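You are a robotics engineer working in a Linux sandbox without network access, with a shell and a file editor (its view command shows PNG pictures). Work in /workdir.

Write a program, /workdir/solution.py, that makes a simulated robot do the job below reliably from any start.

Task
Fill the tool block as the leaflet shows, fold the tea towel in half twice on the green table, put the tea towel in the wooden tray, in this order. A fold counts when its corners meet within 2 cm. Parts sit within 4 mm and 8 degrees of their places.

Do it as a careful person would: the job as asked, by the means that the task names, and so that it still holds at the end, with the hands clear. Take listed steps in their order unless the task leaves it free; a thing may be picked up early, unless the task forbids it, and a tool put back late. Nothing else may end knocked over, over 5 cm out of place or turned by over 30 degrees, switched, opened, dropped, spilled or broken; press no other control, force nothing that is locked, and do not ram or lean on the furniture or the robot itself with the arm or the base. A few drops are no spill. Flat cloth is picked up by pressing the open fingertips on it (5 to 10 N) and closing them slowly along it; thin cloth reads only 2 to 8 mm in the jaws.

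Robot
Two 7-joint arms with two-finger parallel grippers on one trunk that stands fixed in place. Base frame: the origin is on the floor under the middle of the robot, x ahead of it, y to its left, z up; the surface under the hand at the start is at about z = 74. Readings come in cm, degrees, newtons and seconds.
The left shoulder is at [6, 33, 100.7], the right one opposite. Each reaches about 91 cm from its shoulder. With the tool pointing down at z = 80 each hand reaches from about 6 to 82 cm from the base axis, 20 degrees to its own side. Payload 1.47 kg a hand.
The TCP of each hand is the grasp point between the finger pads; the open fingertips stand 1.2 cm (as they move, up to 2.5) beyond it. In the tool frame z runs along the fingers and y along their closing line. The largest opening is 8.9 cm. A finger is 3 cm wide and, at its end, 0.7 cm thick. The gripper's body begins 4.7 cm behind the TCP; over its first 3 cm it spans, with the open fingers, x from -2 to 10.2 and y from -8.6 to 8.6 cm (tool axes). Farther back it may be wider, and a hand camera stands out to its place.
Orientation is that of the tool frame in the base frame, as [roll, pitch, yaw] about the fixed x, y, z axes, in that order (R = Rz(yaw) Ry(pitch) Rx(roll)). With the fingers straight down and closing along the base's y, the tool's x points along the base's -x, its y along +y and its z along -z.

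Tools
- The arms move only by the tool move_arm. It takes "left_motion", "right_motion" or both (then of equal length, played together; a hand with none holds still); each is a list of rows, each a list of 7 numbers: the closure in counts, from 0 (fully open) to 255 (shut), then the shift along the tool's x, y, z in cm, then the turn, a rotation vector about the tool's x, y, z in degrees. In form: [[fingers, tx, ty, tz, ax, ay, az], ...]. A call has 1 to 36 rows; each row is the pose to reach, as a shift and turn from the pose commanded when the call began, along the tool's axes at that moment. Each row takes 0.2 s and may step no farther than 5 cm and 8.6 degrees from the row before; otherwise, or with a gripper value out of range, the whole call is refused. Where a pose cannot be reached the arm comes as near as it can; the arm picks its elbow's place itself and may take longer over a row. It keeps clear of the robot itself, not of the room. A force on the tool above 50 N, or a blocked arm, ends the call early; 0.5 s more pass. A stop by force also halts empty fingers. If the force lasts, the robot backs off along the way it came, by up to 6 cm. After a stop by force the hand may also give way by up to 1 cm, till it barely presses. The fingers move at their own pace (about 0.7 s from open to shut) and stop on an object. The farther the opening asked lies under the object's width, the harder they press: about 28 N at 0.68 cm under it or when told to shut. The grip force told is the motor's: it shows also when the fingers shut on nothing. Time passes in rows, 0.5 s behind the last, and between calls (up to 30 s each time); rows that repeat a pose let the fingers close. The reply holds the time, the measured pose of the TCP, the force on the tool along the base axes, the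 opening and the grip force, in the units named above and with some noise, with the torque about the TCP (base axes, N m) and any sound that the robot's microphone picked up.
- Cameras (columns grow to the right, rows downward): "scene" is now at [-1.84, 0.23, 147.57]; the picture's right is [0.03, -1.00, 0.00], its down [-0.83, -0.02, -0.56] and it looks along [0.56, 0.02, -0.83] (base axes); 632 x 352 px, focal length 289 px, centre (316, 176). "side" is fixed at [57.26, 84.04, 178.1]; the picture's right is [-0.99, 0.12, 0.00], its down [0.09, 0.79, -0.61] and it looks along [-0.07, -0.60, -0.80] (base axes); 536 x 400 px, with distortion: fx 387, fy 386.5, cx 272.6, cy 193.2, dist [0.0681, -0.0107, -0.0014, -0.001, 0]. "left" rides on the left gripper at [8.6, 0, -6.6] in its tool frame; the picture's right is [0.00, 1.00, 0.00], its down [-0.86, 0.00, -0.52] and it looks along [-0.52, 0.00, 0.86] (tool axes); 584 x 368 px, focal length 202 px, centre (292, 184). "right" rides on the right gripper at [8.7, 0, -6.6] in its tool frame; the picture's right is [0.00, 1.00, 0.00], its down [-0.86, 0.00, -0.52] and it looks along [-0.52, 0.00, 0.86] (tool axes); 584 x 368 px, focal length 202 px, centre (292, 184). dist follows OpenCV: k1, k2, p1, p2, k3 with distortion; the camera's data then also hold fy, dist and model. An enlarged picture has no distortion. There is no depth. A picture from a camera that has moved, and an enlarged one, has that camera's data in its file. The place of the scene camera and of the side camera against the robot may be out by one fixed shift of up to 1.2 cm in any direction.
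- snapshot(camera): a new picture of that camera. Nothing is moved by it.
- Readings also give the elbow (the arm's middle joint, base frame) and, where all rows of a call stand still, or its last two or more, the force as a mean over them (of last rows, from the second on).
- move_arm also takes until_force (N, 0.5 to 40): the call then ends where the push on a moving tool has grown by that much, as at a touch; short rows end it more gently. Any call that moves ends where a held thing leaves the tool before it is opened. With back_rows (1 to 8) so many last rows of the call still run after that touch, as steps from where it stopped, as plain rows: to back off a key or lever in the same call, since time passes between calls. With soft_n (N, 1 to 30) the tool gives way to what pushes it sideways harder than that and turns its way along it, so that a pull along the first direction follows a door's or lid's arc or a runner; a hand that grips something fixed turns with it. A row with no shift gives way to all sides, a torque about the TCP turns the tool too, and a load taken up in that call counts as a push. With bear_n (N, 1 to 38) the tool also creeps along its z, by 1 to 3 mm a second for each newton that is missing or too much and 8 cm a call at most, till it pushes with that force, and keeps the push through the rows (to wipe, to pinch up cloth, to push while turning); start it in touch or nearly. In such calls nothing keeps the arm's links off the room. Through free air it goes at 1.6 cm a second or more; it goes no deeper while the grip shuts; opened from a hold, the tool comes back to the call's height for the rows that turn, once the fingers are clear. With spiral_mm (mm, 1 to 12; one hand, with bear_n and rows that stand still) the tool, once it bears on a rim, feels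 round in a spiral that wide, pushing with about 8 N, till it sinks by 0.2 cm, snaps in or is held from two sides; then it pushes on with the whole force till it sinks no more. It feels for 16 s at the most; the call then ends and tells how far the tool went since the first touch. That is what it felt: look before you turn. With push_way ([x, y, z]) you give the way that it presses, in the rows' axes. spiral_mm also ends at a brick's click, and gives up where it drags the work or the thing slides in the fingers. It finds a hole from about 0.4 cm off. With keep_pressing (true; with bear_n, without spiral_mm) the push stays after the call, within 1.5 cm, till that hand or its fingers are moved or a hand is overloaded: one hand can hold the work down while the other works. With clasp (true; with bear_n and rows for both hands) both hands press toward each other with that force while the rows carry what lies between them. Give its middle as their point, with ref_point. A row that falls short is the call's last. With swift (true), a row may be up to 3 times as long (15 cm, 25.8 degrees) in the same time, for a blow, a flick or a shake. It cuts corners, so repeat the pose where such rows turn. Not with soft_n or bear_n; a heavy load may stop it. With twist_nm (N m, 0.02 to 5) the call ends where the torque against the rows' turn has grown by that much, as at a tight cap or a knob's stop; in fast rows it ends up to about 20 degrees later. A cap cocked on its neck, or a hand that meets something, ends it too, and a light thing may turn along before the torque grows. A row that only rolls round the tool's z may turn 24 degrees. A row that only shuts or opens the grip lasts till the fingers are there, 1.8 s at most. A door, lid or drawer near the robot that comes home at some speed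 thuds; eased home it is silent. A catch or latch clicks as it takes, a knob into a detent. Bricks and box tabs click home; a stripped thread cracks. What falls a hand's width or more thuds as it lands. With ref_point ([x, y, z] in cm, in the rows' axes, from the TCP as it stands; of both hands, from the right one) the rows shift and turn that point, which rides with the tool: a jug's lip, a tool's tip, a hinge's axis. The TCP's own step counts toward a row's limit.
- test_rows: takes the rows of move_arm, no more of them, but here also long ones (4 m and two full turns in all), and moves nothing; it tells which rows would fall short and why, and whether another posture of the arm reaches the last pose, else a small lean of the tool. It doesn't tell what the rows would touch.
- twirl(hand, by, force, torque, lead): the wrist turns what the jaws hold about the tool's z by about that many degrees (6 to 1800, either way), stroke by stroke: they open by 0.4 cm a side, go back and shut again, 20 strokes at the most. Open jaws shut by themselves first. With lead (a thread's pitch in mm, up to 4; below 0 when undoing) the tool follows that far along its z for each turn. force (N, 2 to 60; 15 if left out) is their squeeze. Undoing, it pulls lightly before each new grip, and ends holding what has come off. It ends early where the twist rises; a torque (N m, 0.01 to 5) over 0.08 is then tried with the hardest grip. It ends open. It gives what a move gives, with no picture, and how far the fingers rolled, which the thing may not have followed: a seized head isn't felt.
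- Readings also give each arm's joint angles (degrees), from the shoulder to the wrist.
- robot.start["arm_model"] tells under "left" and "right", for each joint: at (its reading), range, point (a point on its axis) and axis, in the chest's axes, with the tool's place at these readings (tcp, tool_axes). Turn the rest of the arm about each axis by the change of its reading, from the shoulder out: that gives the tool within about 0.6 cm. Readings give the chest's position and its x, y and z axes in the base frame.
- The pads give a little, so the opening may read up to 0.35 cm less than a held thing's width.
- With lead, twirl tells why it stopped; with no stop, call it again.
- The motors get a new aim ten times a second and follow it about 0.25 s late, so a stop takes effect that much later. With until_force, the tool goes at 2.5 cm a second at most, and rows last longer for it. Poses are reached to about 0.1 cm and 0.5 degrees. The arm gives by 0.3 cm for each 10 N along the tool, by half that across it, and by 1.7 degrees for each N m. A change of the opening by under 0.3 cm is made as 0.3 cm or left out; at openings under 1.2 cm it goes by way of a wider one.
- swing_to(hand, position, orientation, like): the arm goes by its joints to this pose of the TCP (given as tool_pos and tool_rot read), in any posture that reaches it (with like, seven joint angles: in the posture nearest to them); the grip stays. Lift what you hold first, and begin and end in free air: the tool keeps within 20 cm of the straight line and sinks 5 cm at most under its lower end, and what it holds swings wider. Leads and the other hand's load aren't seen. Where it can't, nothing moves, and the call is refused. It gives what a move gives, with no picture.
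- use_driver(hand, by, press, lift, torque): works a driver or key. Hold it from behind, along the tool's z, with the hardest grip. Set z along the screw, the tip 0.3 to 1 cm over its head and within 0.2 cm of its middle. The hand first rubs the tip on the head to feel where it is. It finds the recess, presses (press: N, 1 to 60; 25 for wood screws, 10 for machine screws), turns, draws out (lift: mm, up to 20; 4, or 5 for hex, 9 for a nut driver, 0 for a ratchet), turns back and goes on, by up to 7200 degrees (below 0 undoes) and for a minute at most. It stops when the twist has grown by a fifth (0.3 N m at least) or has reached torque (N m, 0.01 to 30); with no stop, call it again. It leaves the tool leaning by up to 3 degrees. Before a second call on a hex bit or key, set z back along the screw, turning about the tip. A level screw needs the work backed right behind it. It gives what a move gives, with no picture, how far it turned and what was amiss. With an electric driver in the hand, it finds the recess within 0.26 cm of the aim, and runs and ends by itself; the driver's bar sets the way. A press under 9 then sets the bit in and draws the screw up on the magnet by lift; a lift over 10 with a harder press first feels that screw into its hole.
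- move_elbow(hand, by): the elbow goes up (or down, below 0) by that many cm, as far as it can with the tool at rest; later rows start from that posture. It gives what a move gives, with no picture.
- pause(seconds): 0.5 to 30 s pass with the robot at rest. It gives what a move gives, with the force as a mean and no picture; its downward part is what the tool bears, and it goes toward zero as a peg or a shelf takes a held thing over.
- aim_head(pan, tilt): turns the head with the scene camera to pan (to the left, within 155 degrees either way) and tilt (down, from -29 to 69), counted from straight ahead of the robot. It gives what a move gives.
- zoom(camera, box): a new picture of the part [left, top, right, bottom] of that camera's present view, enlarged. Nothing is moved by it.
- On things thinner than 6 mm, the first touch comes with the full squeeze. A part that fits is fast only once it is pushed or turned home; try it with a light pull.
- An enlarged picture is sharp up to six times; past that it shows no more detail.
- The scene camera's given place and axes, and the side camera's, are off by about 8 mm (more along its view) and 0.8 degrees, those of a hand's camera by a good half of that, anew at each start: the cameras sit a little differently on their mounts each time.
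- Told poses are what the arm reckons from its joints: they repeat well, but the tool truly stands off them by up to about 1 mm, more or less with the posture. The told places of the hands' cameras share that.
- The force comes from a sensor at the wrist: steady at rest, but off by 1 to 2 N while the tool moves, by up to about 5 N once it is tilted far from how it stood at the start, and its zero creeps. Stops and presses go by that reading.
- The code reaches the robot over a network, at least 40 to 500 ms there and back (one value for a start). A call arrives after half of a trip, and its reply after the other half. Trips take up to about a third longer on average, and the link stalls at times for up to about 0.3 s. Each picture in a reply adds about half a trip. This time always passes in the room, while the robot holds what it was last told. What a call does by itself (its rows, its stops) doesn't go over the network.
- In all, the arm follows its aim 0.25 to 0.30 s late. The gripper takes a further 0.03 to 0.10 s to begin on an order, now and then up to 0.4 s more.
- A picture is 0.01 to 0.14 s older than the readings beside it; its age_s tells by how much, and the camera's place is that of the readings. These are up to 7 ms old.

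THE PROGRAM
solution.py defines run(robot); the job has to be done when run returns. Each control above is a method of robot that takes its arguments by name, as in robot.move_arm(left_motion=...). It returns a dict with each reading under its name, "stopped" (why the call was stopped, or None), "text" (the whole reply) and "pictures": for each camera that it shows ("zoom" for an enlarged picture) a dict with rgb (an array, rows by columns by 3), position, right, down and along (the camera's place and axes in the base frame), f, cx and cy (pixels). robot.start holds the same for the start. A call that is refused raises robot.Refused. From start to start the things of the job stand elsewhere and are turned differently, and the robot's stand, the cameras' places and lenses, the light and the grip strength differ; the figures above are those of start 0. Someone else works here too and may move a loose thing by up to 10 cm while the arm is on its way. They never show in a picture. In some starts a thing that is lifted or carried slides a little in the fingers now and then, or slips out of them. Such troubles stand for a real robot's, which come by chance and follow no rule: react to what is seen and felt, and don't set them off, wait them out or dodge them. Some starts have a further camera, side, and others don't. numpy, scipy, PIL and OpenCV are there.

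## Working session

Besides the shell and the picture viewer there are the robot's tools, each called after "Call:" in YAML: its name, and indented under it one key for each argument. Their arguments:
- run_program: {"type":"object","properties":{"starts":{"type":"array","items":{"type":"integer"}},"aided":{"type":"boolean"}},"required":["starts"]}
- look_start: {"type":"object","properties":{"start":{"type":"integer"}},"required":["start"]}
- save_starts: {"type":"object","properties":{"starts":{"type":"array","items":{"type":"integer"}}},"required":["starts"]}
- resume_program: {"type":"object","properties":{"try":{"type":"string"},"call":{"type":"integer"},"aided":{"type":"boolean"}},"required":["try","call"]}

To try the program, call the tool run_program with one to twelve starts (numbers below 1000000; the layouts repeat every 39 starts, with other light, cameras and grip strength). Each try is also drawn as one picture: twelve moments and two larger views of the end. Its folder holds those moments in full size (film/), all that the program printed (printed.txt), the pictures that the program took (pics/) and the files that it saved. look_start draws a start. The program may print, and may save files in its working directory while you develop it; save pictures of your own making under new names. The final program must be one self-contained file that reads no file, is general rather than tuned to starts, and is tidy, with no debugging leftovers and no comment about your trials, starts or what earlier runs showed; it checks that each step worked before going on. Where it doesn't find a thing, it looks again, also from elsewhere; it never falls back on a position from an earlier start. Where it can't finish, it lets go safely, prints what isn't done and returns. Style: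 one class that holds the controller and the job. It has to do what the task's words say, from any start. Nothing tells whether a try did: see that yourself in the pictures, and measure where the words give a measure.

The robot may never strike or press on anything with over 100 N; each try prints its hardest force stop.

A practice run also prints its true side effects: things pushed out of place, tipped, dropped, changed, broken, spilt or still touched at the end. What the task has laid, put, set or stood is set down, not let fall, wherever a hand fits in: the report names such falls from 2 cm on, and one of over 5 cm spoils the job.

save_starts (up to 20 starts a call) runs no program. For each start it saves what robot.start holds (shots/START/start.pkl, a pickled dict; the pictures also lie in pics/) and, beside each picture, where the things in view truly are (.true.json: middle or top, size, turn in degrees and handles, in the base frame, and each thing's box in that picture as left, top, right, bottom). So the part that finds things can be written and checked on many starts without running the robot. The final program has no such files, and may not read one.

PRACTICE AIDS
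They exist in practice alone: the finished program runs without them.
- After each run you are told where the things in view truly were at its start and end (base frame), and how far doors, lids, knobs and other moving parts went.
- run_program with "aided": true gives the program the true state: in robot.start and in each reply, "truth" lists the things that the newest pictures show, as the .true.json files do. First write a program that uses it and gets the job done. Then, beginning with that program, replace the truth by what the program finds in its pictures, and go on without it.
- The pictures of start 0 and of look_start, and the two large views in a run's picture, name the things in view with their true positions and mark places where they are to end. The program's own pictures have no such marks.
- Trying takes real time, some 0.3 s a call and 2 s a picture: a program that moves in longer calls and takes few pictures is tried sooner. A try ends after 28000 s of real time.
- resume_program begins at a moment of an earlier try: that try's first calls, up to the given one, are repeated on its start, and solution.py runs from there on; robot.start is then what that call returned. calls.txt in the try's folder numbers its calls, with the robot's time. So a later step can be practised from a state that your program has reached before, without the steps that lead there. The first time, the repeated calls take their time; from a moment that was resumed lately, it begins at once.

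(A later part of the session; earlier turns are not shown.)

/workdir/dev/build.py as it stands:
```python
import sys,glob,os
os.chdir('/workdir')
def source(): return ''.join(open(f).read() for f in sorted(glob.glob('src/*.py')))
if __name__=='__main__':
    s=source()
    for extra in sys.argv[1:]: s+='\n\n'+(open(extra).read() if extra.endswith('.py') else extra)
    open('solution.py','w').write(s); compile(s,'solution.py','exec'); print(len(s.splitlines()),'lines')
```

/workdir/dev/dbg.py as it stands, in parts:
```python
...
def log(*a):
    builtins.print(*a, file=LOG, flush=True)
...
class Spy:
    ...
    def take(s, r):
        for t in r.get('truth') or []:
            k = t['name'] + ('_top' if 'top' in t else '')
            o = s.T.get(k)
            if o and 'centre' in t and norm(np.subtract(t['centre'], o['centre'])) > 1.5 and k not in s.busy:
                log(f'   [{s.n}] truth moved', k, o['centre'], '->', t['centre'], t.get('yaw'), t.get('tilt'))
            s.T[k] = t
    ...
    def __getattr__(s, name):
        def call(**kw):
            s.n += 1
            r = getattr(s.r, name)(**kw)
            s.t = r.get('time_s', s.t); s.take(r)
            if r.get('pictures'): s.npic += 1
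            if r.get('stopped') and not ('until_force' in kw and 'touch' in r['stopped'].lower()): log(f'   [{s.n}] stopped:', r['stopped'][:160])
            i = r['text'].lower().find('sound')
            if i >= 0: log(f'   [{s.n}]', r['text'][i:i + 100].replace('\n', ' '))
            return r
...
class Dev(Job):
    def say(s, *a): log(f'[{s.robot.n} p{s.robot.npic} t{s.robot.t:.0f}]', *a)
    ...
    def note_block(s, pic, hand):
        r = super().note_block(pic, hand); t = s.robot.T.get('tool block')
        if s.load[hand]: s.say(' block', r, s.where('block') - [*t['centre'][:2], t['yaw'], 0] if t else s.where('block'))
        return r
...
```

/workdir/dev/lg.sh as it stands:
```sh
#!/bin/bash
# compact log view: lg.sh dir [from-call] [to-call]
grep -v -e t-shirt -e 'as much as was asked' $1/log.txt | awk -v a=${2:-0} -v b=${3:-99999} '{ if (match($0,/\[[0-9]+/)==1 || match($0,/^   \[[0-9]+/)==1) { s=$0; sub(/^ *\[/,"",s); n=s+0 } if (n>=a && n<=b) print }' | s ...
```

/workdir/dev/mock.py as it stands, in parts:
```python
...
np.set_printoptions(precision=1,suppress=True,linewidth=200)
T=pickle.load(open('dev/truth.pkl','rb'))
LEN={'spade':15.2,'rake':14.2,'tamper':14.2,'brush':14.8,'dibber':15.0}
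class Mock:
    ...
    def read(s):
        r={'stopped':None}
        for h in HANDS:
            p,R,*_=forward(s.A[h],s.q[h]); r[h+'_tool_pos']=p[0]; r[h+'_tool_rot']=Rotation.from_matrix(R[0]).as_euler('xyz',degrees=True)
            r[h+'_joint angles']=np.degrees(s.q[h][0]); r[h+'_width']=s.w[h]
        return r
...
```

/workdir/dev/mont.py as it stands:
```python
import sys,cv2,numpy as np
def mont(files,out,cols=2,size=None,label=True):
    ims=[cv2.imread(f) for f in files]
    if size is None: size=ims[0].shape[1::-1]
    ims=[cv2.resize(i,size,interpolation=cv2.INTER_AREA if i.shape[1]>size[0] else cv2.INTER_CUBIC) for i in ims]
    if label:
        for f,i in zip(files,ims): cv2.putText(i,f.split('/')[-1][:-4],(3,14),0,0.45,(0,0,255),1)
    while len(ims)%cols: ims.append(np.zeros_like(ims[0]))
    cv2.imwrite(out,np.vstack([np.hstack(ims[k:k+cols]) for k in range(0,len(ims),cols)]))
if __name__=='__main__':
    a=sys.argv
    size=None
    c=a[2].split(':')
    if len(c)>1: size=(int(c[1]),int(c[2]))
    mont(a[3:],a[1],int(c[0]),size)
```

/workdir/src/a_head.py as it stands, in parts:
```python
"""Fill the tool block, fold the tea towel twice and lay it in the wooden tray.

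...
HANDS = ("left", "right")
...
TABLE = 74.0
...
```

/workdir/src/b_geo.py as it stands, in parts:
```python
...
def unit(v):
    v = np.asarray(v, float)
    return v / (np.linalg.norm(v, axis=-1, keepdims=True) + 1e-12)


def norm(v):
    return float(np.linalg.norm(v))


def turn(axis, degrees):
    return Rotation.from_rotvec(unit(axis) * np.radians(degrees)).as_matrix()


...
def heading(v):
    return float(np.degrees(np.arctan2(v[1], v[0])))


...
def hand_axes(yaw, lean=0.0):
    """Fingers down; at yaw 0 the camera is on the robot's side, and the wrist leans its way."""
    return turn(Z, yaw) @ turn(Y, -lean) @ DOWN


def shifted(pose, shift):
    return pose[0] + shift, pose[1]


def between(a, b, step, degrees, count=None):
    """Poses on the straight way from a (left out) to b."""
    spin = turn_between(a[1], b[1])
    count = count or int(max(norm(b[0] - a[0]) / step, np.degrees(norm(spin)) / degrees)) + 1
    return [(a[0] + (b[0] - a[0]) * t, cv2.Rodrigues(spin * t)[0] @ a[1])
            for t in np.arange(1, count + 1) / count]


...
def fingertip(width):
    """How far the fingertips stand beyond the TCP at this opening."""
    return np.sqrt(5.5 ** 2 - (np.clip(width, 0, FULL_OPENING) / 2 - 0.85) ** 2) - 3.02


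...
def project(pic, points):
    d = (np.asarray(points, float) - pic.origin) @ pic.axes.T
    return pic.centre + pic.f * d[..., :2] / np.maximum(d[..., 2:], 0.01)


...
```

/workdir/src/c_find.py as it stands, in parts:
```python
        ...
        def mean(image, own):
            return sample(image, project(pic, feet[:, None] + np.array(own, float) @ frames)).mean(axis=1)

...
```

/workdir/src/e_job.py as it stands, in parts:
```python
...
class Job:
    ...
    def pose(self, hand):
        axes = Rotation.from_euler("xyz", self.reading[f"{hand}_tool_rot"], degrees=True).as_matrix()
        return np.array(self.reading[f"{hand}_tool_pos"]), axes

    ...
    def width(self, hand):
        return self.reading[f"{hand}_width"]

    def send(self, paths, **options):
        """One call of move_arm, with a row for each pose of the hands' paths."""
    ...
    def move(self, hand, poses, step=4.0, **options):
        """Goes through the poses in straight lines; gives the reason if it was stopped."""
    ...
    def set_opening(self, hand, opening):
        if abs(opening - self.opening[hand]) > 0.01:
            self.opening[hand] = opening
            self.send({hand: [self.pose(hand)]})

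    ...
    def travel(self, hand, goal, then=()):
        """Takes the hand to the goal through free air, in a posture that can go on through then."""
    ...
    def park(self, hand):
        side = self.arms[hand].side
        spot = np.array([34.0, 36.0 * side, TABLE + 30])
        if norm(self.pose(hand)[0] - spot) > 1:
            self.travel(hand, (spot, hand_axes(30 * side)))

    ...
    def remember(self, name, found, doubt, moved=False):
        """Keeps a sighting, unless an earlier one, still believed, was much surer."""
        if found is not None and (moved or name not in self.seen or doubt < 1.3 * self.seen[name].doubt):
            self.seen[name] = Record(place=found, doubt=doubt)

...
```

```bash
cd /workdir && python - <<'E'
import re
s=open('dev/dbg.py').read()
s=s.replace("if o and 'centre' in t and norm","if o and 'centre' in t and 'shirt' not in k and 'towel' not in k and norm")
s=s.replace("not ('until_force' in kw and 'touch' in r['stopped'].lower())","'as much as was asked' not in r['stopped']")
open('dev/dbg.py','w').write(s)
import pickle,numpy as np
T=pickle.load(open('dev/truth.pkl','rb'))
open('dev/layouts.py','w').write('CENTRES = np.array('+str([T[i]['tea towel']['centre'][:2]+T[i]['tool block']['centre'][:2] for i in range(39)])+')\n')
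E
cat > dev/exp_towel.py <<'E'
def layout(s):
    T = s.robot.T
    return int(np.argmin(np.linalg.norm(CENTRES - (T['tea towel']['centre'][:2] + T['tool block']['centre'][:2]), axis=1)))
def truth_setup(s):
    t = s.robot.T; tb = t['green table_top']['top']
    s.remember('near edge', tb[0] - 39, 1); s.remember('right edge', tb[1] - 59, 1)
    B = t['tool block']; s.remember('block', np.array([*B['centre'][:2], B['yaw'], 0]), 1)
    W = t['wooden tray_top']; s.remember('tray', np.array([*W['top'][:2], W['yaw'] + 90]), 1)
def corners(s): return np.array(s.robot.T['tea towel']['own_corners'])
def show(s, tag):
    t = s.robot.T['tea towel']
    s.say(tag, ' '.join(f'({c[0]:.1f} {c[1]:.1f} {c[2]-74:.1f})' for c in corners(s)), 'top', round(t['top_z'] - 74, 1), 'w', s.width('left'), s.width('right'))
def shot(s, tag, half=90):
    raw = s.robot.start['pictures']['scene']
    pic = Record(origin=np.array(raw['position']), axes=np.array([raw['right'], raw['down'], raw['along']]), f=raw['f'], centre=np.array([raw['cx'], raw['cy']]))
    u, v = project(pic, s.mid)
    r = s.robot.zoom(camera='scene', box=[int(u - half), int(v - half * .557), int(u + half), int(v + half * .557)])['pictures']['zoom']
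    cv2.imwrite(f'z_{tag}.png', r['rgb'][..., ::-1])
def hshot(s, hand, tag):
    cv2.imwrite(f'z_{tag}.png', s.robot.snapshot(camera=hand)['pictures'][hand]['rgb'][..., ::-1])
def together(s, ways, step=3.0, **options):
    paths = {h: [s.pose(h)] for h in ways}
    for poses in zip(*ways.values()):
        n = max(len(between(paths[h][-1], p, step, 6.5)) for h, p in zip(ways, poses))
        for h, p in zip(ways, poses): paths[h] += between(paths[h][-1], p, 0, 0, n)
    n = len(next(iter(paths.values())))
    for first in range(1, n, 34):
        if s.send({h: p[first:first + 34] + p[first:first + 34][-1:] for h, p in paths.items()}, **options): return s.reading['stopped']
def tip_pose(tip, axes, w=0.0): return tip - axes[:, 2] * fingertip(w), axes
def pinch(s, hands, w, slide, force=7, rows=12):
    s.send({h: [s.pose(h)] * 6 for h in hands}, bear_n=force)
    s.say(' pressed', *[f"{(s.pose(h)[0][2] - fingertip(w) - 74):.2f} {s.reading[h + '_ft_force']}" for h in hands])
    for h in hands: s.opening[h] = np.r_[np.linspace(w, 0, rows + 1)[1:], 0, 0]
    s.send({h: [shifted(s.pose(h), slide * (w - o) / 2) for o in s.opening[h]] for h in hands}, bear_n=force)
def fold1(s, e, w, tilt, drop, still, short, high=11.0):
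    NR, FR, FL, NL = corners(s) * (1, 1, 0) + TABLE * Z
    u = unit(NR + NL - FR - FL); v = unit(FL + NL - FR - NR); yaw = heading(-u)
    src = {'left': FL - 2.2 * v, 'right': FR + 2.2 * v}
    R = {'left': hand_axes(yaw + 90), 'right': hand_axes(yaw - 90)}
    for h in HANDS:
        s.set_opening(h, w)
        tip = src[h] + u * (e - w / 2)
        s.travel(h, tip_pose(tip + 8 * Z, R[h], w), [tip_pose(tip, R[h], w), tip_pose(tip + 26 * u + Z, turn(np.cross(Z, u), tilt) @ R[h])])
    together(s, {h: [tip_pose(src[h] + u * (e - w / 2) + 0.6 * Z, R[h], w)] for h in HANDS}, 2.0)
    pinch(s, HANDS, w, u * still)
    show(s, 'pinched')
    start = {h: s.pose(h)[0] * (1, 1, 0) + TABLE * Z for h in HANDS}
    NR, _, _, NL = corners(s) * (1, 1, 0) + TABLE * Z
    end = {'left': NL - 2.2 * v - short * u, 'right': NR + 2.2 * v - short * u}
    def way(h, ts): return [tip_pose(start[h] + (end[h] - start[h]) * a + z * Z, turn(np.cross(Z, u), tilt * k) @ R[h]) for a, z, k in ts]
    together(s, {h: way(h, [(0.08, 3, 0), (0.3, high * .8, .2), (0.5, high, .5)]) for h in HANDS}, 1.5)
    show(s, 'top'); shot(s, '1top')
    together(s, {h: way(h, [(0.7, high * .8, .8), (0.92, drop + 1.5, 1), (1, drop, 1)]) for h in HANDS}, 1.5)
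    show(s, 'down'); hshot(s, 'left', '2down')
    for h in HANDS: s.opening[h] = np.linspace(1.0, 3, 5)
    s.send({h: [s.pose(h)] * 5 for h in HANDS})
    show(s, 'open')
    together(s, {h: [shifted(s.pose(h), -4 * s.pose(h)[1][:, 2] + u * 1.5), shifted(s.pose(h), 14 * Z + 3 * u)] for h in HANDS}, 1.5)
    c = corners(s); show(s, 'fold1'); s.say('  miss R', c[1] - c[0], 'L', c[2] - c[3])
    s.park('left')
def fold2(s, e, w, tilt, drop, still, short, across, high=16.0):
    c = corners(s) * (1, 1, 0) + TABLE * Z
    A, B = (c[2] + c[3]) / 2, (c[0] + c[1]) / 2
    u = unit(B - A); v = np.cross(Z, u); h = 'right'
    R = hand_axes(heading(v))
    tip = A + v * across + u * (e - w / 2)
    s.set_opening(h, w)
    s.travel(h, tip_pose(tip + 8 * Z, R, w), [tip_pose(tip, R, w), tip_pose(tip + 38 * u + Z, turn(np.cross(Z, u), tilt) @ R)])
    shot(s, '3fold1')
    s.move(h, [tip_pose(tip + 0.9 * Z, R, w)], 2.0)
    pinch(s, [h], w, u * still)
    show(s, 'pinched')
    start = s.pose(h)[0] * (1, 1, 0) + TABLE * Z
    c = corners(s) * (1, 1, 0) + TABLE * Z
    end = (c[0] + c[1]) / 2 + v * across - short * u
    def way(ts): return [tip_pose(start + (end - start) * a + z * Z, turn(np.cross(Z, u), tilt * k) @ R) for a, z, k in ts]
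    together(s, {h: way([(0.06, 3, 0), (0.3, high * .8, .2), (0.5, high, .5)])}, 1.5)
    show(s, 'top'); hshot(s, h, '4top')
    together(s, {h: way([(0.7, high * .8, .8), (0.94, drop + 1.5, 1), (1, drop, 1)])}, 1.5)
    show(s, 'down'); hshot(s, h, '5down')
    s.opening[h] = np.linspace(1.2, 3.5, 5)
    s.send({h: [s.pose(h)] * 5})
    together(s, {h: [shifted(s.pose(h), -4 * s.pose(h)[1][:, 2] + u * 1.5), shifted(s.pose(h), 14 * Z + 3 * u)]}, 1.5)
    c = corners(s); show(s, 'fold2'); s.say('  miss', c[2] - c[1], c[3] - c[0], 'max', round(max(norm(a - b) for a in c for b in c), 1))
    s.park(h); shot(s, '6fold2')
def MAIN(s):
    truth_setup(s); i = layout(s); s.mid = corners(s).mean(axis=0); show(s, f'layout {i}')
    P = {1: ((3, 4, 0, 2.0, 1, 3), (3.5, 5, 0, 2.5, 1, 3.5, 7)),
         3: ((3, 4, 30, 2.0, 1, 3), (3.5, 5, 30, 2.5, 0, 3.5, 7)),
         7: ((2, 3, 30, 1.5, 1, 2), (5, 4, 30, 2.5, 0, 3.5, 7)),
         11: ((3.6, 3, 30, 2.0, 0, 2.5), (3.5, 5, 30, 2.5, 1, 3.5, 4))}[i]
    log(P); fold1(s, *P[0]); fold2(s, *P[1])
E
python dev/build.py dev/dbg.py dev/layouts.py dev/exp_towel.py
```

```text
1586 lines
```

Call:
run_program:
  starts: [1,3,7,11]
  aided: true

```text
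start 1: the program ran to its end; ended at 66 s after 28 calls; force stops 0; side effects: none; picture: runs/011_start1/film.png
truly, at the start (base frame, cm): tool block middle [61.5, 37.5, 76.0], turned -90.0 degrees; little spade middle [40.7, 29.3, 74.7], turned 171.0 degrees; little rake middle [31.8, 28.1, 74.7], turned 173.0 degrees; little tamper middle [45.3, 33.1, 74.7], turned -180.0 degrees; little brush middle [36.1, 31.4, 74.7], turned -180.0 degrees; little dibber middle [50.0, 26.7, 74.7], turned 167.0 degrees; gravel vial middle [78.3, -8.0, 77.0], turned -59.0 degrees; sand vial middle [63.2, -1.7, 77.0], turned -170.0 degrees; charcoal vial middle [73.3, -16.1, 77.0], turned 92.0 degrees; chalk vial middle [69.7, 6.3, 77.0], turned 8.0 degrees; bark vial middle [69.9, -1.0, 77.0], turned 100.0 degrees; tea towel middle [43.7, -1.8, 74.1], its own corners [[27.3, -21.0, 74.1], [55.3, -23.5, 74.1], [59.4, 16.6, 74.1], [31.4, 19.1, 74.1]], 100% lying open; green table top [66.5, 0.0, 74.0], turned 90.0 degrees; wooden tray top [46.1, -38.9, 74.5], turned 99.0 degrees; wooden tray middle [46.1, -38.9, 75.4], turned -81.0 degrees; tool block leaflet middle [78.3, 31.2, 87.3], turned -90.0 degrees
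truly, at the end (base frame, cm): tool block middle [61.5, 37.5, 76.0], turned -90.0 degrees; little spade middle [40.7, 29.3, 74.7], turned 171.0 degrees; little rake middle [31.8, 28.1, 74.7], turned 173.0 degrees; little tamper middle [45.3, 33.1, 74.7], turned -180.0 degrees; little brush middle [36.1, 31.4, 74.7], turned -180.0 degrees; little dibber middle [50.0, 26.7, 74.7], turned 167.0 degrees; gravel vial middle [78.3, -8.0, 77.0], turned -59.0 degrees; sand vial middle [63.2, -1.7, 77.0], turned -170.0 degrees; charcoal vial middle [73.3, -16.1, 77.0], turned 92.0 degrees; chalk vial middle [69.7, 6.3, 77.0], turned 8.0 degrees; bark vial middle [69.9, -1.0, 77.0], turned 100.0 degrees; tea towel middle [44.4, -11.1, 74.3], its own corners [[27.7, -20.9, 74.1], [55.5, -22.9, 74.1], [55.0, -23.3, 74.2], [48.7, -2.3, 76.2]], 52% lying open; green table top [66.5, 0.0, 74.0], turned 90.0 degrees; wooden tray top [46.1, -38.9, 74.5], turned 99.0 degrees; wooden tray middle [46.1, -38.9, 75.4], turned -81.0 degrees

start 3: the program ran to its end; ended at 41 s after 18 calls; force stops 0; side effects: none; picture: runs/011_start3/film.png
truly, at the start (base frame, cm): tool block middle [58.9, 38.8, 76.0], turned 89.0 degrees; little spade middle [39.8, 30.2, 74.7], turned 179.0 degrees; little rake middle [29.9, 28.4, 74.7], turned 175.0 degrees; little tamper middle [44.9, 25.0, 74.7], turned 173.0 degrees; little brush middle [35.4, 26.5, 74.7], turned -177.0 degrees; little dibber middle [50.7, 29.0, 74.7], turned -172.0 degrees; gravel vial middle [62.2, 1.9, 77.0], turned -78.0 degrees; sand vial middle [67.8, -1.5, 77.0], turned -147.0 degrees; charcoal vial middle [82.6, -4.1, 77.0], turned -131.0 degrees; chalk vial middle [67.8, 6.8, 77.0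], turned 26.0 degrees; bark vial middle [77.4, -16.6, 77.0], turned 26.0 degrees; tea towel middle [45.1, -10.2, 74.1], its own corners [[30.1, -30.5, 74.1], [58.3, -30.9, 74.1], [59.4, 9.3, 74.1], [31.3, 9.7, 74.1]], 100% lying open; green table top [66.5, -5.0, 74.0], turned 90.0 degrees; wooden tray top [57.0, -43.2, 74.5], turned 79.0 degrees
truly, at the end (base frame, cm): tool block middle [58.9, 38.8, 76.0], turned 89.0 degrees; little spade middle [39.8, 30.2, 74.7], turned 179.0 degrees; little rake middle [29.9, 28.4, 74.7], turned 175.0 degrees; little tamper middle [44.9, 25.0, 74.7], turned 173.0 degrees; little brush middle [35.4, 26.5, 74.7], turned -177.0 degrees; little dibber middle [50.7, 29.0, 74.7], turned -172.0 degrees; gravel vial middle [62.2, 1.9, 77.0], turned -78.0 degrees; sand vial middle [67.8, -1.5, 77.0], turned -147.0 degrees; charcoal vial middle [82.6, -4.1, 77.0], turned -131.0 degrees; chalk vial middle [67.8, 6.8, 77.0], turned 26.0 degrees; bark vial middle [77.4, -16.6, 77.0], turned 26.0 degrees; tea towel middle [45.2, -10.1, 74.1], its own corners [[30.6, -30.6, 74.1], [58.2, -30.2, 74.1], [59.1, 9.1, 74.1], [31.4, 9.7, 74.1]], 100% lying open; green table top [66.5, -5.0, 74.0], turned 90.0 degrees; wooden tray top [57.0, -43.2, 74.5], turned 79.0 degrees; wooden tray middle [57.0, -43.2, 75.4], turned -101.0 degrees

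start 7: the program ran to its end; ended at 3 s after 2 calls; force stops 0; side effects: none; picture: runs/011_start7/film.png
truly, at the start (base frame, cm): tool block middle [56.3, 49.5, 76.0], turned -86.0 degrees; little spade middle [35.4, 37.5, 74.7], turned 174.0 degrees; little rake middle [25.7, 35.6, 74.7], turned -172.0 degrees; little tamper middle [40.4, 38.9, 74.7], turned -174.0 degrees; little brush middle [30.6, 37.1, 74.7], turned -180.0 degrees; little dibber middle [45.2, 42.4, 74.7], turned -174.0 degrees; gravel vial middle [41.7, 25.2, 77.0], turned 176.0 degrees; sand vial middle [64.5, 14.2, 77.0], turned 98.0 degrees; charcoal vial middle [63.8, 2.6, 77.0], turned 99.0 degrees; chalk vial middle [63.7, 24.9, 77.0], turned -23.0 degrees; bark vial middle [32.3, 24.8, 77.0], turned 144.0 degrees; tea towel middle [40.9, 0.1, 74.1], its own corners [[26.1, -20.4, 74.1], [54.2, -20.5, 74.1], [55.0, 19.7, 74.1], [26.9, 19.9, 74.1]], 100% lying open; green table top [61.5, 5.0, 74.0], turned 90.0 degrees; wooden tray top [44.5, -36.8, 74.5], turned 63.0 degrees
truly, at the end (base frame, cm): tool block middle [56.3, 49.5, 76.0], turned -86.0 degrees; little spade middle [35.4, 37.5, 74.7], turned 174.0 degrees; little rake middle [25.7, 35.6, 74.7], turned -172.0 degrees; little tamper middle [40.4, 38.9, 74.7], turned -174.0 degrees; little brush middle [30.6, 37.1, 74.7], turned -180.0 degrees; little dibber middle [45.2, 42.4, 74.7], turned -174.0 degrees; gravel vial middle [41.7, 25.2, 77.0], turned 176.0 degrees; sand vial middle [64.5, 14.2, 77.0], turned 98.0 degrees; charcoal vial middle [63.8, 2.6, 77.0], turned 99.0 degrees; chalk vial middle [63.7, 24.9, 77.0], turned -23.0 degrees; bark vial middle [32.3, 24.8, 77.0], turned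 144.0 degrees; tea towel middle [40.9, 0.1, 74.1], its own corners [[26.1, -20.4, 74.1], [54.2, -20.5, 74.1], [55.0, 19.7, 74.1], [26.9, 19.9, 74.1]], 100% lying open; green table top [61.5, 5.0, 74.0], turned 90.0 degrees; wooden tray top [44.5, -36.8, 74.5], turned 63.0 degrees

start 11: the program ran to its end; ended at 54 s after 18 calls; force stops 0; side effects: none; picture: runs/011_start11/film.png
truly, at the start (base frame, cm): tool block middle [61.7, 39.0, 76.0], turned 101.0 degrees; little spade middle [40.5, 30.6, 74.7], turned -180.0 degrees; little rake middle [30.1, 37.2, 74.7], turned -176.0 degrees; little tamper middle [44.3, 29.8, 74.7], turned -177.0 degrees; little brush middle [35.9, 29.7, 74.7], turned -179.0 degrees; little dibber middle [51.8, 31.9, 74.7], turned -177.0 degrees; gravel vial middle [64.1, 1.5, 77.0], turned -94.0 degrees; sand vial middle [65.2, -19.1, 77.0], turned -141.0 degrees; charcoal vial middle [79.8, -10.1, 77.0], turned -64.0 degrees; chalk vial middle [69.9, -1.9, 77.0], turned -22.0 degrees; bark vial middle [67.7, 16.5, 77.0], turned -131.0 degrees; tea towel middle [44.1, -1.5, 74.1], its own corners [[29.5, -22.1, 74.1], [57.6, -22.0, 74.1], [58.1, 18.2, 74.1], [29.9, 18.2, 74.1]], 100% lying open; green table top [66.5, 0.0, 74.0], turned 90.0 degrees; wooden tray top [45.1, -39.1, 74.5], turned 111.0 degrees; tool block leaflet middle [81.5, 31.7, 87.3], turned -90.0 degrees; wooden tray middle [45.1, -39.1, 75.4], turned -69.0 degrees
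truly, at the end (base frame, cm): tool block middle [61.7, 39.0, 76.0], turned 101.0 degrees; little spade middle [40.5, 30.6, 74.7], turned -180.0 degrees; little rake middle [30.1, 37.2, 74.7], turned -176.0 degrees; little tamper middle [44.3, 29.8, 74.7], turned -177.0 degrees; little brush middle [35.9, 29.7, 74.7], turned -179.0 degrees; little dibber middle [51.8, 31.9, 74.7], turned -177.0 degrees; gravel vial middle [64.1, 1.5, 77.0], turned -94.0 degrees; sand vial middle [65.2, -19.1, 77.0], turned -141.0 degrees; charcoal vial middle [79.8, -10.1, 77.0], turned -64.0 degrees; chalk vial middle [69.9, -1.9, 77.0], turned -22.0 degrees; bark vial middle [67.7, 16.5, 77.0], turned -131.0 degrees; tea towel middle [41.4, 1.5, 74.4], its own corners [[34.2, -21.9, 74.1], [59.8, -9.9, 74.1], [35.0, 20.2, 75.0], [29.6, 18.1, 74.1]], 74% lying open; green table top [66.5, 0.0, 74.0], turned 90.0 degrees; wooden tray top [45.1, -39.1, 74.5], turned 111.0 degrees; wooden tray middle [45.1, -39.1, 75.4], turned -69.0 degrees
```

```bash
cd /workdir; for i in 1 3 7 11; do echo == $i; dev/lg.sh runs/011_start$i | grep -v '^ *File\|^ *\^\|^ *~' | cut -c1-200; done; ls runs/011_start1; python dev/mont.py view/a.png 3:520:300 runs/011_start1/z_*.png
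```

```text
== 1
[0] layout 1 (27.3 -21.0 .1) (55.3 -23.5 .1) (59.4 16.6 .1) (31.4 19.1 .1) top .3 w 8.89 8.89
((3, 4, 0, 2.0, 1, 3), (3.5, 5, 0, 2.5, 1, 3.5, 7))
[6] pressed .23 [-1.9, .6, 7.1] .16 [-1.7, -.6, 7.8]
[7] pinched (27.7 -21.1 .1) (55.1 -22.9 .1) (59.0 15.9 .1) (31.8 19.1 .1) top .3 w .0 .0
 [8] stopped: stopped in row 4 (right hand): the held thing left the tool; the commanded pose is now the measured one
[8] top (27.7 -21.0 .1) (55.2 -22.8 .1) (59.3 15.9 .1) (31.7 19.1 .1) top .5 w .0 .0
[10] down (27.7 -21.0 .1) (55.2 -22.8 .1) (59.3 15.9 .1) (31.7 19.1 .1) top .5 w .0 .0
[12] open (27.7 -21.0 .1) (55.2 -22.8 .1) (59.3 15.9 .1) (31.7 19.1 .1) top .5 w 3.0 3.0
[13] fold1 (27.7 -21.0 .1) (55.2 -22.8 .1) (59.3 15.9 .1) (31.7 19.1 .1) top .5 w 3.0 3.0
[13] miss R [27.5 -1.8 .] L [27.6 -3.2 .]
[19] pressed .11 [-1.0, -.9, 7.3]
[20] pinched (27.7 -20.9 .1) (55.5 -22.6 .1) (58.2 16.0 .1) (32.3 19.2 .1) top 1.6 w 3.0 .34
[21] top (27.7 -20.9 .1) (55.5 -22.6 .1) (56.6 -1.2 15.7) (48.6 3.1 .1) top 16.9 w 3.0 .27
[23] down (27.7 -20.9 .1) (55.5 -22.9 .1) (55.2 -17.3 2.8) (48.7 -2.3 2.2) top 3.9 w 3.0 .27
[26] fold2 (27.7 -20.9 .1) (55.5 -22.9 .1) (55.0 -23.3 .2) (48.7 -2.3 2.2) top 3.3 w 3.0 3.5
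[26] miss [-.5 -.4 .1] [21. 18.6 2.1] max 28.1
[28] END real 111 cpu 1
== 3
[0] layout 3 (30.1 -30.5 .1) (58.3 -30.9 .1) (59.4 9.3 .1) (31.3 9.7 .1) top .3 w 8.87 8.87
((3, 4, 30, 2.0, 1, 3), (3.5, 5, 30, 2.5, 0, 3.5, 7))
[5] swing right [3. . -3. . -. . -.]
[8] pressed .18 [-1.1, -.4, 6.3] .15 [-1.4, .0, 7.2]
[9] pinched (30.6 -30.6 .1) (57.2 -30.5 .1) (59.3 9.1 .1) (31.8 9.7 .1) top .3 w .0 .0
 [10] stopped: stopped in row 3 (right hand): the held thing left the tool; the commanded pose is now the measured one
[10] top (30.6 -30.6 .1) (58.2 -30.2 .1) (59.1 9.1 .1) (31.4 9.7 .1) top .3 w .0 .0
[12] down (30.6 -30.6 .1) (58.2 -30.2 .1) (59.1 9.1 .1) (31.4 9.7 .1) top .3 w .0 .0
[14] open (30.6 -30.6 .1) (58.2 -30.2 .1) (59.1 9.1 .1) (31.4 9.7 .1) top .3 w 2.99 2.99
[15] fold1 (30.6 -30.6 .1) (58.2 -30.2 .1) (59.1 9.1 .1) (31.4 9.7 .1) top .3 w 2.99 2.99
[15] miss R [27.6 .4 .] L [27.7 -.6 .]
Traceback (most recent call last):
RuntimeError: the right hand has no clear way

[18] END real 54 cpu 1
== 7
[0] layout 7 (26.1 -20.4 .1) (54.2 -20.5 .1) (55.0 19.7 .1) (26.9 19.9 .1) top .3 w 8.88 8.88
((2, 3, 30, 1.5, 1, 2), (5, 4, 30, 2.5, 0, 3.5, 7))
Traceback (most recent call last):
RuntimeError: the left hand has no clear way

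[2] END real 4 cpu 1
== 11
[0] layout 11 (29.5 -22.1 .1) (57.6 -22.0 .1) (58.1 18.2 .1) (29.9 18.2 .1) top .3 w 8.88 8.88
((3.6, 3, 30, 2.0, 0, 2.5), (3.5, 5, 30, 2.5, 1, 3.5, 4))
[6] pressed .24 [-1.1, .1, 5.8] .21 [-1.1, .4, 7.1]
[7] pinched (30.5 -22.2 .1) (58.4 -21.5 .1) (56.6 18.1 .0) (30.9 18.1 .1) top 1.2 w .92 .17
 [8] stopped: stopped in row 3 (right hand): the held thing left the tool; the commanded pose is now the measured one
[8] top (31.0 -22.1 .1) (59.2 -20.3 .1) (54.2 18.7 2.5) (30.5 18.2 .1) top 3.0 w .2 .0
[10] down (34.2 -21.9 .1) (59.8 -9.9 .1) (32.9 18.6 2.7) (29.6 18.1 .1) top 4.3 w .2 .0
[12] open (34.2 -21.9 .1) (59.8 -9.9 .1) (35.0 20.2 1.0) (29.6 18.1 .1) top 4.3 w 3.0 3.0
[13] fold1 (34.2 -21.9 .1) (59.8 -9.9 .1) (35.0 20.2 1.0) (29.6 18.1 .1) top 4.3 w 3.0 3.0
[13] miss R [25.6 12. .] L [5.4 2.1 .9]
[15] swing left [1. -. -1. . -. . 1.]
Traceback (most recent call last):
RuntimeError: the right hand has no clear way

[18] END real 99 cpu 2
calls.txt
film
film.png
log.txt
pics
printed.txt
recs.pkl
solution.py
z_1top.png
z_2down.png
z_3fold1.png
z_4top.png
z_5down.png
z_6fold2.png
```

View /workdir/view/a.png

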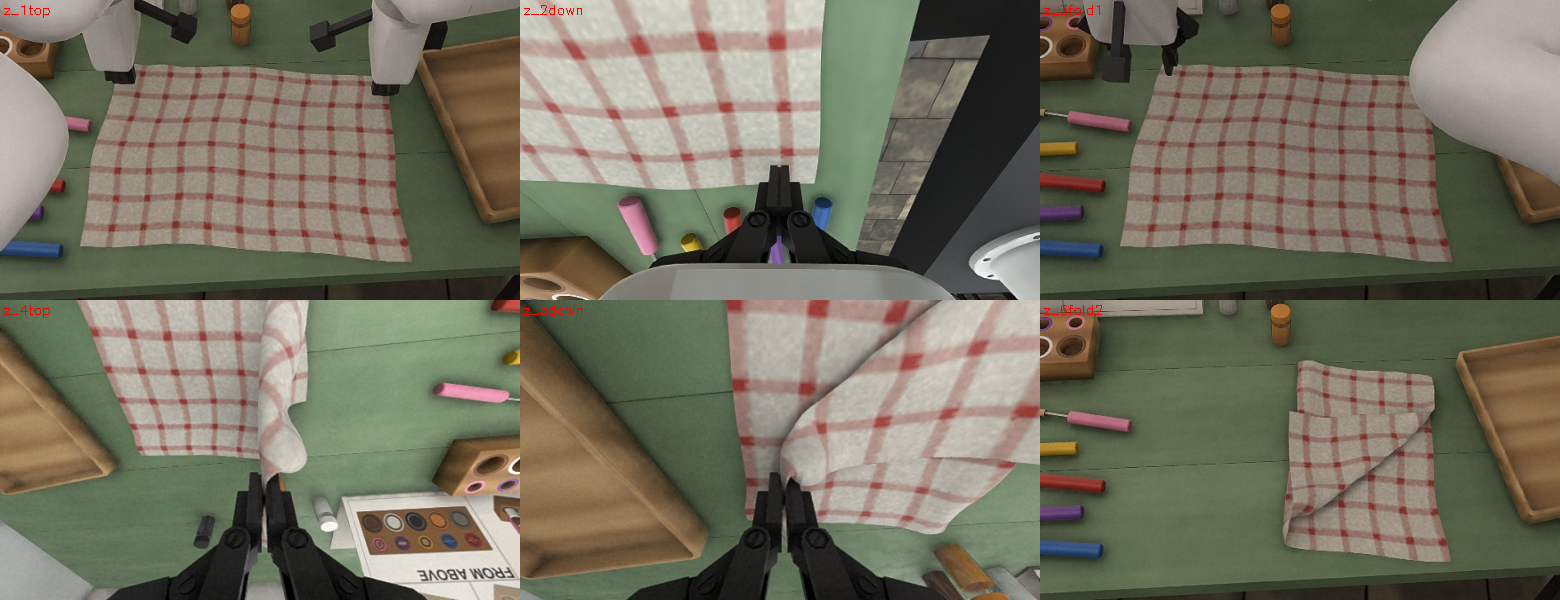

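```bash
cd /workdir && cat > dev/exp_pinch.py <<'E'
def trial(s, n, e, w, still, force=7, tilt=0, inset=2.2, rows=12):
    NR, FR, FL, NL = corners(s) * (1, 1, 0) + TABLE * Z
    u = unit(NR + NL - FR - FL); v = unit(FL + NL - FR - NR); yaw = heading(-u)
    src = {'left': FL - inset * v, 'right': FR + inset * v}
    T = turn(np.cross(Z, u), -tilt)
    R = {'left': T @ hand_axes(yaw + 90), 'right': T @ hand_axes(yaw - 90)}
    tips = {h: src[h] + u * (e - w / 2) for h in HANDS}
    for h in HANDS:
        s.opening[h] = w
        if n == 0: s.travel(h, tip_pose(tips[h] + 5 * Z, R[h], w), [tip_pose(tips[h], R[h], w)])
    together(s, {h: [tip_pose(tips[h] + 3 * Z, R[h], w), tip_pose(tips[h] + 0.6 * Z, R[h], w)] for h in HANDS}, 2.0)
    s.send({h: [s.pose(h)] * 5 for h in HANDS}, bear_n=force)
    for h in HANDS: s.opening[h] = np.r_[np.linspace(w, 0, rows + 1)[1:], 0, 0]
    s.send({h: [shifted(s.pose(h), u * still * (w - o) / 2) for o in s.opening[h]] for h in HANDS}, bear_n=force)
    w0 = [s.width(h) for h in HANDS]; home = {h: s.pose(h) for h in HANDS}
    for _ in range(3):
        if not together(s, {h: [shifted(home[h], 5 * Z + 3 * u)] for h in HANDS}, 1.0): break
    c = corners(s); out = ''
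    for h, k, a in zip(HANDS, (2, 1), w0):
        d = c[k] - (s.pose(h)[0] - fingertip(0) * Z); out += f' | w {a:.2f}>{s.width(h):.2f} corner {d @ u:.1f} {d[2]:.1f}'
    s.say((e, w, still, force, tilt, inset), out)
    r = s.robot.zoom(camera='left', box=[212, 140, 372, 280])['pictures']['zoom']; cv2.imwrite(f'z_{n}.png', r['rgb'][..., ::-1])
    together(s, {h: [shifted(home[h], 1.0 * Z - 1.0 * u)] for h in HANDS}, 1.5)
    for h in HANDS: s.opening[h] = 6
    together(s, {h: [shifted(home[h], 1.2 * Z - u), shifted(home[h], 5 * Z)] for h in HANDS}, 1.0)
def MAIN(s):
    truth_setup(s); del s.seen['block']; i = layout(s); show(s, f'layout {i}')
    P = [(4, 5, 0), (5.7, 5, 0), (3.5, 5, 0), (6.7, 6, 0), (4, 5, 0, 7, 2), (4.7, 4, 0), (3, 5, 0, 7, 2), (5, 6, 0), (4, 5, 0, 10), (4, 5, 1, 7, 2)]
    k = {1: 0, 3: 3, 11: 6}[i]
    for n, p in enumerate(P[k:] + P[:k]): trial(s, n, *p)
    show(s, 'end')
E
python dev/build.py dev/dbg.py dev/layouts.py dev/exp_towel.py dev/exp_pinch.py
```

```text
1619 lines
```

Call:
run_program:
  starts: [1,3,11]
  aided: true

```text
start 1: the program ran to its end; ended at 227 s after 74 calls; force stops 0; side effects: tea towel is still touched; pressed on screen with the arm or base; picture: runs/012_start1/film.png
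truly, at the start (base frame, cm): tool block middle [61.5, 37.5, 76.0], turned -90.0 degrees; little spade middle [40.7, 29.3, 74.7], turned 171.0 degrees; little rake middle [31.8, 28.1, 74.7], turned 173.0 degrees; little tamper middle [45.3, 33.1, 74.7], turned -180.0 degrees; little brush middle [36.1, 31.4, 74.7], turned -180.0 degrees; little dibber middle [50.0, 26.7, 74.7], turned 167.0 degrees; gravel vial middle [78.3, -8.0, 77.0], turned -59.0 degrees; sand vial middle [63.2, -1.7, 77.0], turned -170.0 degrees; charcoal vial middle [73.3, -16.1, 77.0], turned 92.0 degrees; chalk vial middle [69.7, 6.3, 77.0], turned 8.0 degrees; bark vial middle [69.9, -1.0, 77.0], turned 100.0 degrees; tea towel middle [43.7, -1.8, 74.1], its own corners [[27.3, -21.0, 74.1], [55.3, -23.5, 74.1], [59.4, 16.6, 74.1], [31.4, 19.1, 74.1]], 100% lying open; green table top [66.5, 0.0, 74.0], turned 90.0 degrees; wooden tray top [46.1, -38.9, 74.5], turned 99.0 degrees; wooden tray middle [46.1, -38.9, 75.4], turned -81.0 degrees; tool block leaflet middle [78.3, 31.2, 87.3], turned -90.0 degrees
truly, at the end (base frame, cm): tool block middle [61.5, 37.5, 76.0], turned -90.0 degrees; little spade middle [40.7, 29.3, 74.7], turned 171.0 degrees; little rake middle [31.8, 28.1, 74.7], turned 173.0 degrees; little tamper middle [45.3, 33.1, 74.7], turned -180.0 degrees; little brush middle [36.1, 31.4, 74.7], turned -180.0 degrees; little dibber middle [50.0, 26.7, 74.7], turned 167.0 degrees; gravel vial middle [78.3, -8.0, 77.0], turned -59.0 degrees; sand vial middle [63.2, -1.7, 77.0], turned -170.0 degrees; charcoal vial middle [73.3, -16.1, 77.0], turned 92.0 degrees; chalk vial middle [69.7, 6.3, 77.0], turned 8.0 degrees; bark vial middle [69.9, -1.0, 77.0], turned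 100.0 degrees; tea towel middle [44.4, -4.6, 74.8], its own corners [[35.6, -19.9, 74.2], [41.0, -22.1, 74.1], [45.2, 13.8, 74.1], [48.4, 13.7, 75.1]], 34% lying open; green table top [66.5, 0.0, 74.0], turned 90.0 degrees; wooden tray top [46.1, -38.9, 74.5], turned 99.0 degrees; wooden tray middle [46.1, -38.9, 75.4], turned -81.0 degrees; tool block leaflet middle [78.3, 31.2, 87.3], turned -90.0 degrees

start 3: the program ran to its end; ended at 182 s after 72 calls; force stops 0; side effects: none; picture: runs/012_start3/film.png
truly, at the start (base frame, cm): tool block middle [58.9, 38.8, 76.0], turned 89.0 degrees; little spade middle [39.8, 30.2, 74.7], turned 179.0 degrees; little rake middle [29.9, 28.4, 74.7], turned 175.0 degrees; little tamper middle [44.9, 25.0, 74.7], turned 173.0 degrees; little brush middle [35.4, 26.5, 74.7], turned -177.0 degrees; little dibber middle [50.7, 29.0, 74.7], turned -172.0 degrees; gravel vial middle [62.2, 1.9, 77.0], turned -78.0 degrees; sand vial middle [67.8, -1.5, 77.0], turned -147.0 degrees; charcoal vial middle [82.6, -4.1, 77.0], turned -131.0 degrees; chalk vial middle [67.8, 6.8, 77.0], turned 26.0 degrees; bark vial middle [77.4, -16.6, 77.0], turned 26.0 degrees; tea towel middle [45.1, -10.2, 74.1], its own corners [[30.1, -30.5, 74.1], [58.3, -30.9, 74.1], [59.4, 9.3, 74.1], [31.3, 9.7, 74.1]], 100% lying open; green table top [66.5, -5.0, 74.0], turned 90.0 degrees; wooden tray top [57.0, -43.2, 74.5], turned 79.0 degrees
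truly, at the end (base frame, cm): tool block middle [58.9, 38.8, 76.0], turned 89.0 degrees; little spade middle [39.8, 30.2, 74.7], turned 179.0 degrees; little rake middle [29.9, 28.4, 74.7], turned 175.0 degrees; little tamper middle [44.9, 25.0, 74.7], turned 173.0 degrees; little brush middle [35.4, 26.5, 74.7], turned -177.0 degrees; little dibber middle [50.7, 29.0, 74.7], turned -172.0 degrees; gravel vial middle [62.2, 1.9, 77.0], turned -78.0 degrees; sand vial middle [67.8, -1.5, 77.0], turned -147.0 degrees; charcoal vial middle [82.6, -4.1, 77.0], turned -131.0 degrees; chalk vial middle [67.8, 6.8, 77.0], turned 26.0 degrees; bark vial middle [77.4, -16.6, 77.0], turned 26.0 degrees; tea towel middle [47.0, -12.4, 74.7], its own corners [[46.2, -32.5, 74.1], [50.9, -31.3, 74.1], [42.2, 5.9, 74.1], [36.0, 4.8, 74.2]], 41% lying open; green table top [66.5, -5.0, 74.0], turned 90.0 degrees; wooden tray top [59.4, -44.4, 74.5], turned 73.0 degrees; wooden tray middle [59.4, -44.4, 75.4], turned -107.0 degrees

start 11: the program ran to its end; ended at 205 s after 73 calls; force stops 0; side effects: tea towel is still touched; picture: runs/012_start11/film.png
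truly, at the start (base frame, cm): tool block middle [61.7, 39.0, 76.0], turned 101.0 degrees; little spade middle [40.5, 30.6, 74.7], turned -180.0 degrees; little rake middle [30.1, 37.2, 74.7], turned -176.0 degrees; little tamper middle [44.3, 29.8, 74.7], turned -177.0 degrees; little brush middle [35.9, 29.7, 74.7], turned -179.0 degrees; little dibber middle [51.8, 31.9, 74.7], turned -177.0 degrees; gravel vial middle [64.1, 1.5, 77.0], turned -94.0 degrees; sand vial middle [65.2, -19.1, 77.0], turned -141.0 degrees; charcoal vial middle [79.8, -10.1, 77.0], turned -64.0 degrees; chalk vial middle [69.9, -1.9, 77.0], turned -22.0 degrees; bark vial middle [67.7, 16.5, 77.0], turned -131.0 degrees; tea towel middle [44.1, -1.5, 74.1], its own corners [[29.5, -22.1, 74.1], [57.6, -22.0, 74.1], [58.1, 18.2, 74.1], [29.9, 18.2, 74.1]], 100% lying open; green table top [66.5, 0.0, 74.0], turned 90.0 degrees; wooden tray top [45.1, -39.1, 74.5], turned 111.0 degrees; tool block leaflet middle [81.5, 31.7, 87.3], turned -90.0 degrees; wooden tray middle [45.1, -39.1, 75.4], turned -69.0 degrees
truly, at the end (base frame, cm): tool block middle [61.7, 39.0, 76.0], turned 101.0 degrees; little spade middle [40.5, 30.6, 74.7], turned -180.0 degrees; little rake middle [30.1, 37.2, 74.7], turned -176.0 degrees; little tamper middle [44.3, 29.8, 74.7], turned -177.0 degrees; little brush middle [35.9, 29.7, 74.7], turned -179.0 degrees; little dibber middle [51.8, 31.9, 74.7], turned -177.0 degrees; gravel vial middle [64.1, 1.5, 77.0], turned -94.0 degrees; sand vial middle [65.6, -26.5, 75.5], turned -93.0 degrees; charcoal vial middle [79.8, -10.1, 77.0], turned -64.0 degrees; chalk vial middle [69.9, -1.9, 77.0], turned -22.0 degrees; bark vial middle [67.4, 25.5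, 75.5], turned 80.0 degrees; tea towel middle [58.8, 0.0, 75.1], its own corners [[47.3, -20.1, 74.1], [59.2, -17.7, 74.4], [59.7, 16.3, 74.1], [52.7, 19.8, 74.1]], 56% lying open; green table top [66.5, 0.0, 74.0], turned 90.0 degrees; wooden tray top [45.1, -39.1, 74.5], turned 111.0 degrees; tool block leaflet middle [81.5, 31.7, 87.3], turned -90.0 degrees; wooden tray middle [45.1, -39.1, 75.4], turned -69.0 degrees
```

```bash
cd /workdir; for i in 1 3 11; do echo == $i; dev/lg.sh runs/012_start$i | grep -v '^ *File\|^ *\^\|^ *~\|left the tool' | cut -c1-200; done;  python dev/mont.py view/a.png 5:300:260 runs/012_start1/z_*.png
```

```text
== 1
[0] layout 1 (27.3 -21.0 .1) (55.3 -23.5 .1) (59.4 16.6 .1) (31.4 19.1 .1) top .3 w 8.89 8.89
[6] (4, 5, 0, 7, 0, 2.2) | w .30>0.27 corner -.1 -.1 | w .23>0.23 corner -.0 -.0
[13] (5.7, 5, 0, 7, 0, 2.2) | w .23>0.23 corner -.3 -1.8 | w .27>0.27 corner -.1 -2.0
[20] (3.5, 5, 0, 7, 0, 2.2) | w .87>0.23 corner .8 -4.5 | w .23>0.23 corner .2 -4.7
[27] (6.7, 6, 0, 7, 0, 2.2) | w .23>0.23 corner -5.4 -4.7 | w .57>0.23 corner -4.3 -4.5
[34] (4, 5, 0, 7, 2, 2.2) | w .42>0.42 corner .6 -4.9 | w .84>0.84 corner .0 -5.1
[41] (4.7, 4, 0, 7, 0, 2.2) | w .08>0.00 corner -3.9 -4.9 | w .00>0.00 corner -3.3 -4.8
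[48] (3, 5, 0, 7, 2, 2.2) | w .00>0.00 corner -.5 -5.0 | w .84>0.08 corner -.8 -4.9
[55] (5, 6, 0, 7, 0, 2.2) | w .23>0.23 corner -2.6 -4.7 | w .00>0.00 corner -1.6 -4.8
[62] (4, 5, 0, 10, 0, 2.2) | w .34>0.23 corner -2.5 -4.5 | w .42>0.27 corner -2.4 -4.8
 [66] stopped: stopped in row 26 (right hand): the arm was blocked (forearm on something outside); the commanded pose is now the measured one
 [69] stopped: stopped in row 1 (right hand): the arm was blocked (forearm on something outside); the commanded pose is now the measured one
 [70] stopped: stopped in row 2 (right hand): the arm was blocked; the commanded pose is now the measured one
 [71] stopped: stopped in row 2 (right hand): the arm was blocked (forearm on something outside); the commanded pose is now the measured one
[71] (4, 5, 1, 7, 2, 2.2) | w .57>0.19 corner -1.3 -.7 | w .68>0.65 corner -1.5 -1.1
 [74] stopped: stopped in row 4 (right hand): the arm was blocked (forearm on something outside); the commanded pose is now the measured one
[74] end (35.6 -19.9 .2) (40.9 -22.1 .1) (45.2 13.8 .1) (48.4 13.7 1.1) top 3.1 w 5.97 5.97
[74] END real 817 cpu 2
== 3
[0] layout 3 (30.1 -30.5 .1) (58.3 -30.9 .1) (59.4 9.3 .1) (31.3 9.7 .1) top .3 w 8.87 8.87
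[6] (6.7, 6, 0, 7, 0, 2.2) | w .36>0.36 corner -.1 -.4 | w .27>0.27 corner -.5 -1.8
[13] (4, 5, 0, 7, 2, 2.2) | w .32>0.27 corner 1.1 -3.0 | w .12>0.12 corner .2 -4.7
[20] (4.7, 4, 0, 7, 0, 2.2) | w .24>0.24 corner -3.6 -4.7 | w .24>0.24 corner -3.4 -4.7
[27] (3, 5, 0, 7, 2, 2.2) | w .24>0.24 corner -4.3 -4.9 | w .44>0.44 corner -1.8 -4.8
[34] (5, 6, 0, 7, 0, 2.2) | w .32>0.27 corner -3.1 -4.8 | w 1.36>1.33 corner .8 -4.3
[41] (4, 5, 0, 10, 0, 2.2) | w .27>0.24 corner -2.5 -4.8 | w .27>0.27 corner -2.6 -4.6
[48] (4, 5, 1, 7, 2, 2.2) | w .00>0.00 corner -3.1 -4.9 | w .32>0.27 corner -2.3 -4.9
[55] (4, 5, 0, 7, 0, 2.2) | w .00>0.00 corner -2.2 -4.9 | w .41>0.41 corner -2.7 -4.8
[62] (5.7, 5, 0, 7, 0, 2.2) | w .27>0.27 corner -3.8 -4.9 | w .41>0.41 corner -6.6 -4.8
[69] (3.5, 5, 0, 7, 0, 2.2) | w .27>0.27 corner -2.3 -5.0 | w .44>0.41 corner -3.6 -4.7
[72] end (46.2 -32.5 .1) (50.9 -31.3 .1) (42.2 5.9 .1) (36.0 4.8 .2) top 3.5 w 6.0 6.04
[72] END real 639 cpu 1
== 11
[0] layout 11 (29.5 -22.1 .1) (57.6 -22.0 .1) (58.1 18.2 .1) (29.9 18.2 .1) top .3 w 8.88 8.88
[7] (3, 5, 0, 7, 2, 2.2) | w .13>0.13 corner -1.2 -.6 | w .00>0.00 corner -6.4 -5.1
[14] (5, 6, 0, 7, 0, 2.2) | w 1.35>1.35 corner -.5 -.2 | w .63>0.23 corner -.0 -.1
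 [20] TM sand vial [66.4, -19.7, 77.0] -> [65.6, -26.5, 75.5] -93.0 90
[21] (4, 5, 0, 10, 0, 2.2) | w .26>0.26 corner -.0 -.0 | w .00>0.00 corner -5.1 -4.4
[28] (4, 5, 1, 7, 2, 2.2) | w .40>0.26 corner .0 -.0 | w .26>0.26 corner .0 -.0
 [34] TM bark vial [69.2, 17.2, 77.0] -> [67.4, 25.5, 75.5] 80.0 90
[35] (4, 5, 0, 7, 0, 2.2) | w .00>0.00 corner -4.7 -4.6 | w .23>0.23 corner -.1 .1
[42] (5.7, 5, 0, 7, 0, 2.2) | w .40>0.23 corner -1.0 -1.1 | w .26>0.26 corner -.3 -1.9
[49] (3.5, 5, 0, 7, 0, 2.2) | w .69>0.23 corner .0 .3 | w .23>0.23 corner .2 -4.7
[56] (6.7, 6, 0, 7, 0, 2.2) | w 1.29>1.25 corner .4 -3.4 | w .59>0.23 corner -3.6 -4.5
[63] (4, 5, 0, 7, 2, 2.2) | w .33>0.20 corner -1.2 -4.6 | w .26>0.26 corner -2.1 -5.0
[70] (4.7, 4, 0, 7, 0, 2.2) | w .20>0.20 corner -3.6 -4.3 | w .00>0.00 corner -3.3 -4.6
[73] end (47.3 -20.1 .1) (59.2 -17.7 .4) (59.7 16.3 .1) (52.7 19.8 .1) top 5.9 w 6.04 6.04
[73] END real 645 cpu 1
```

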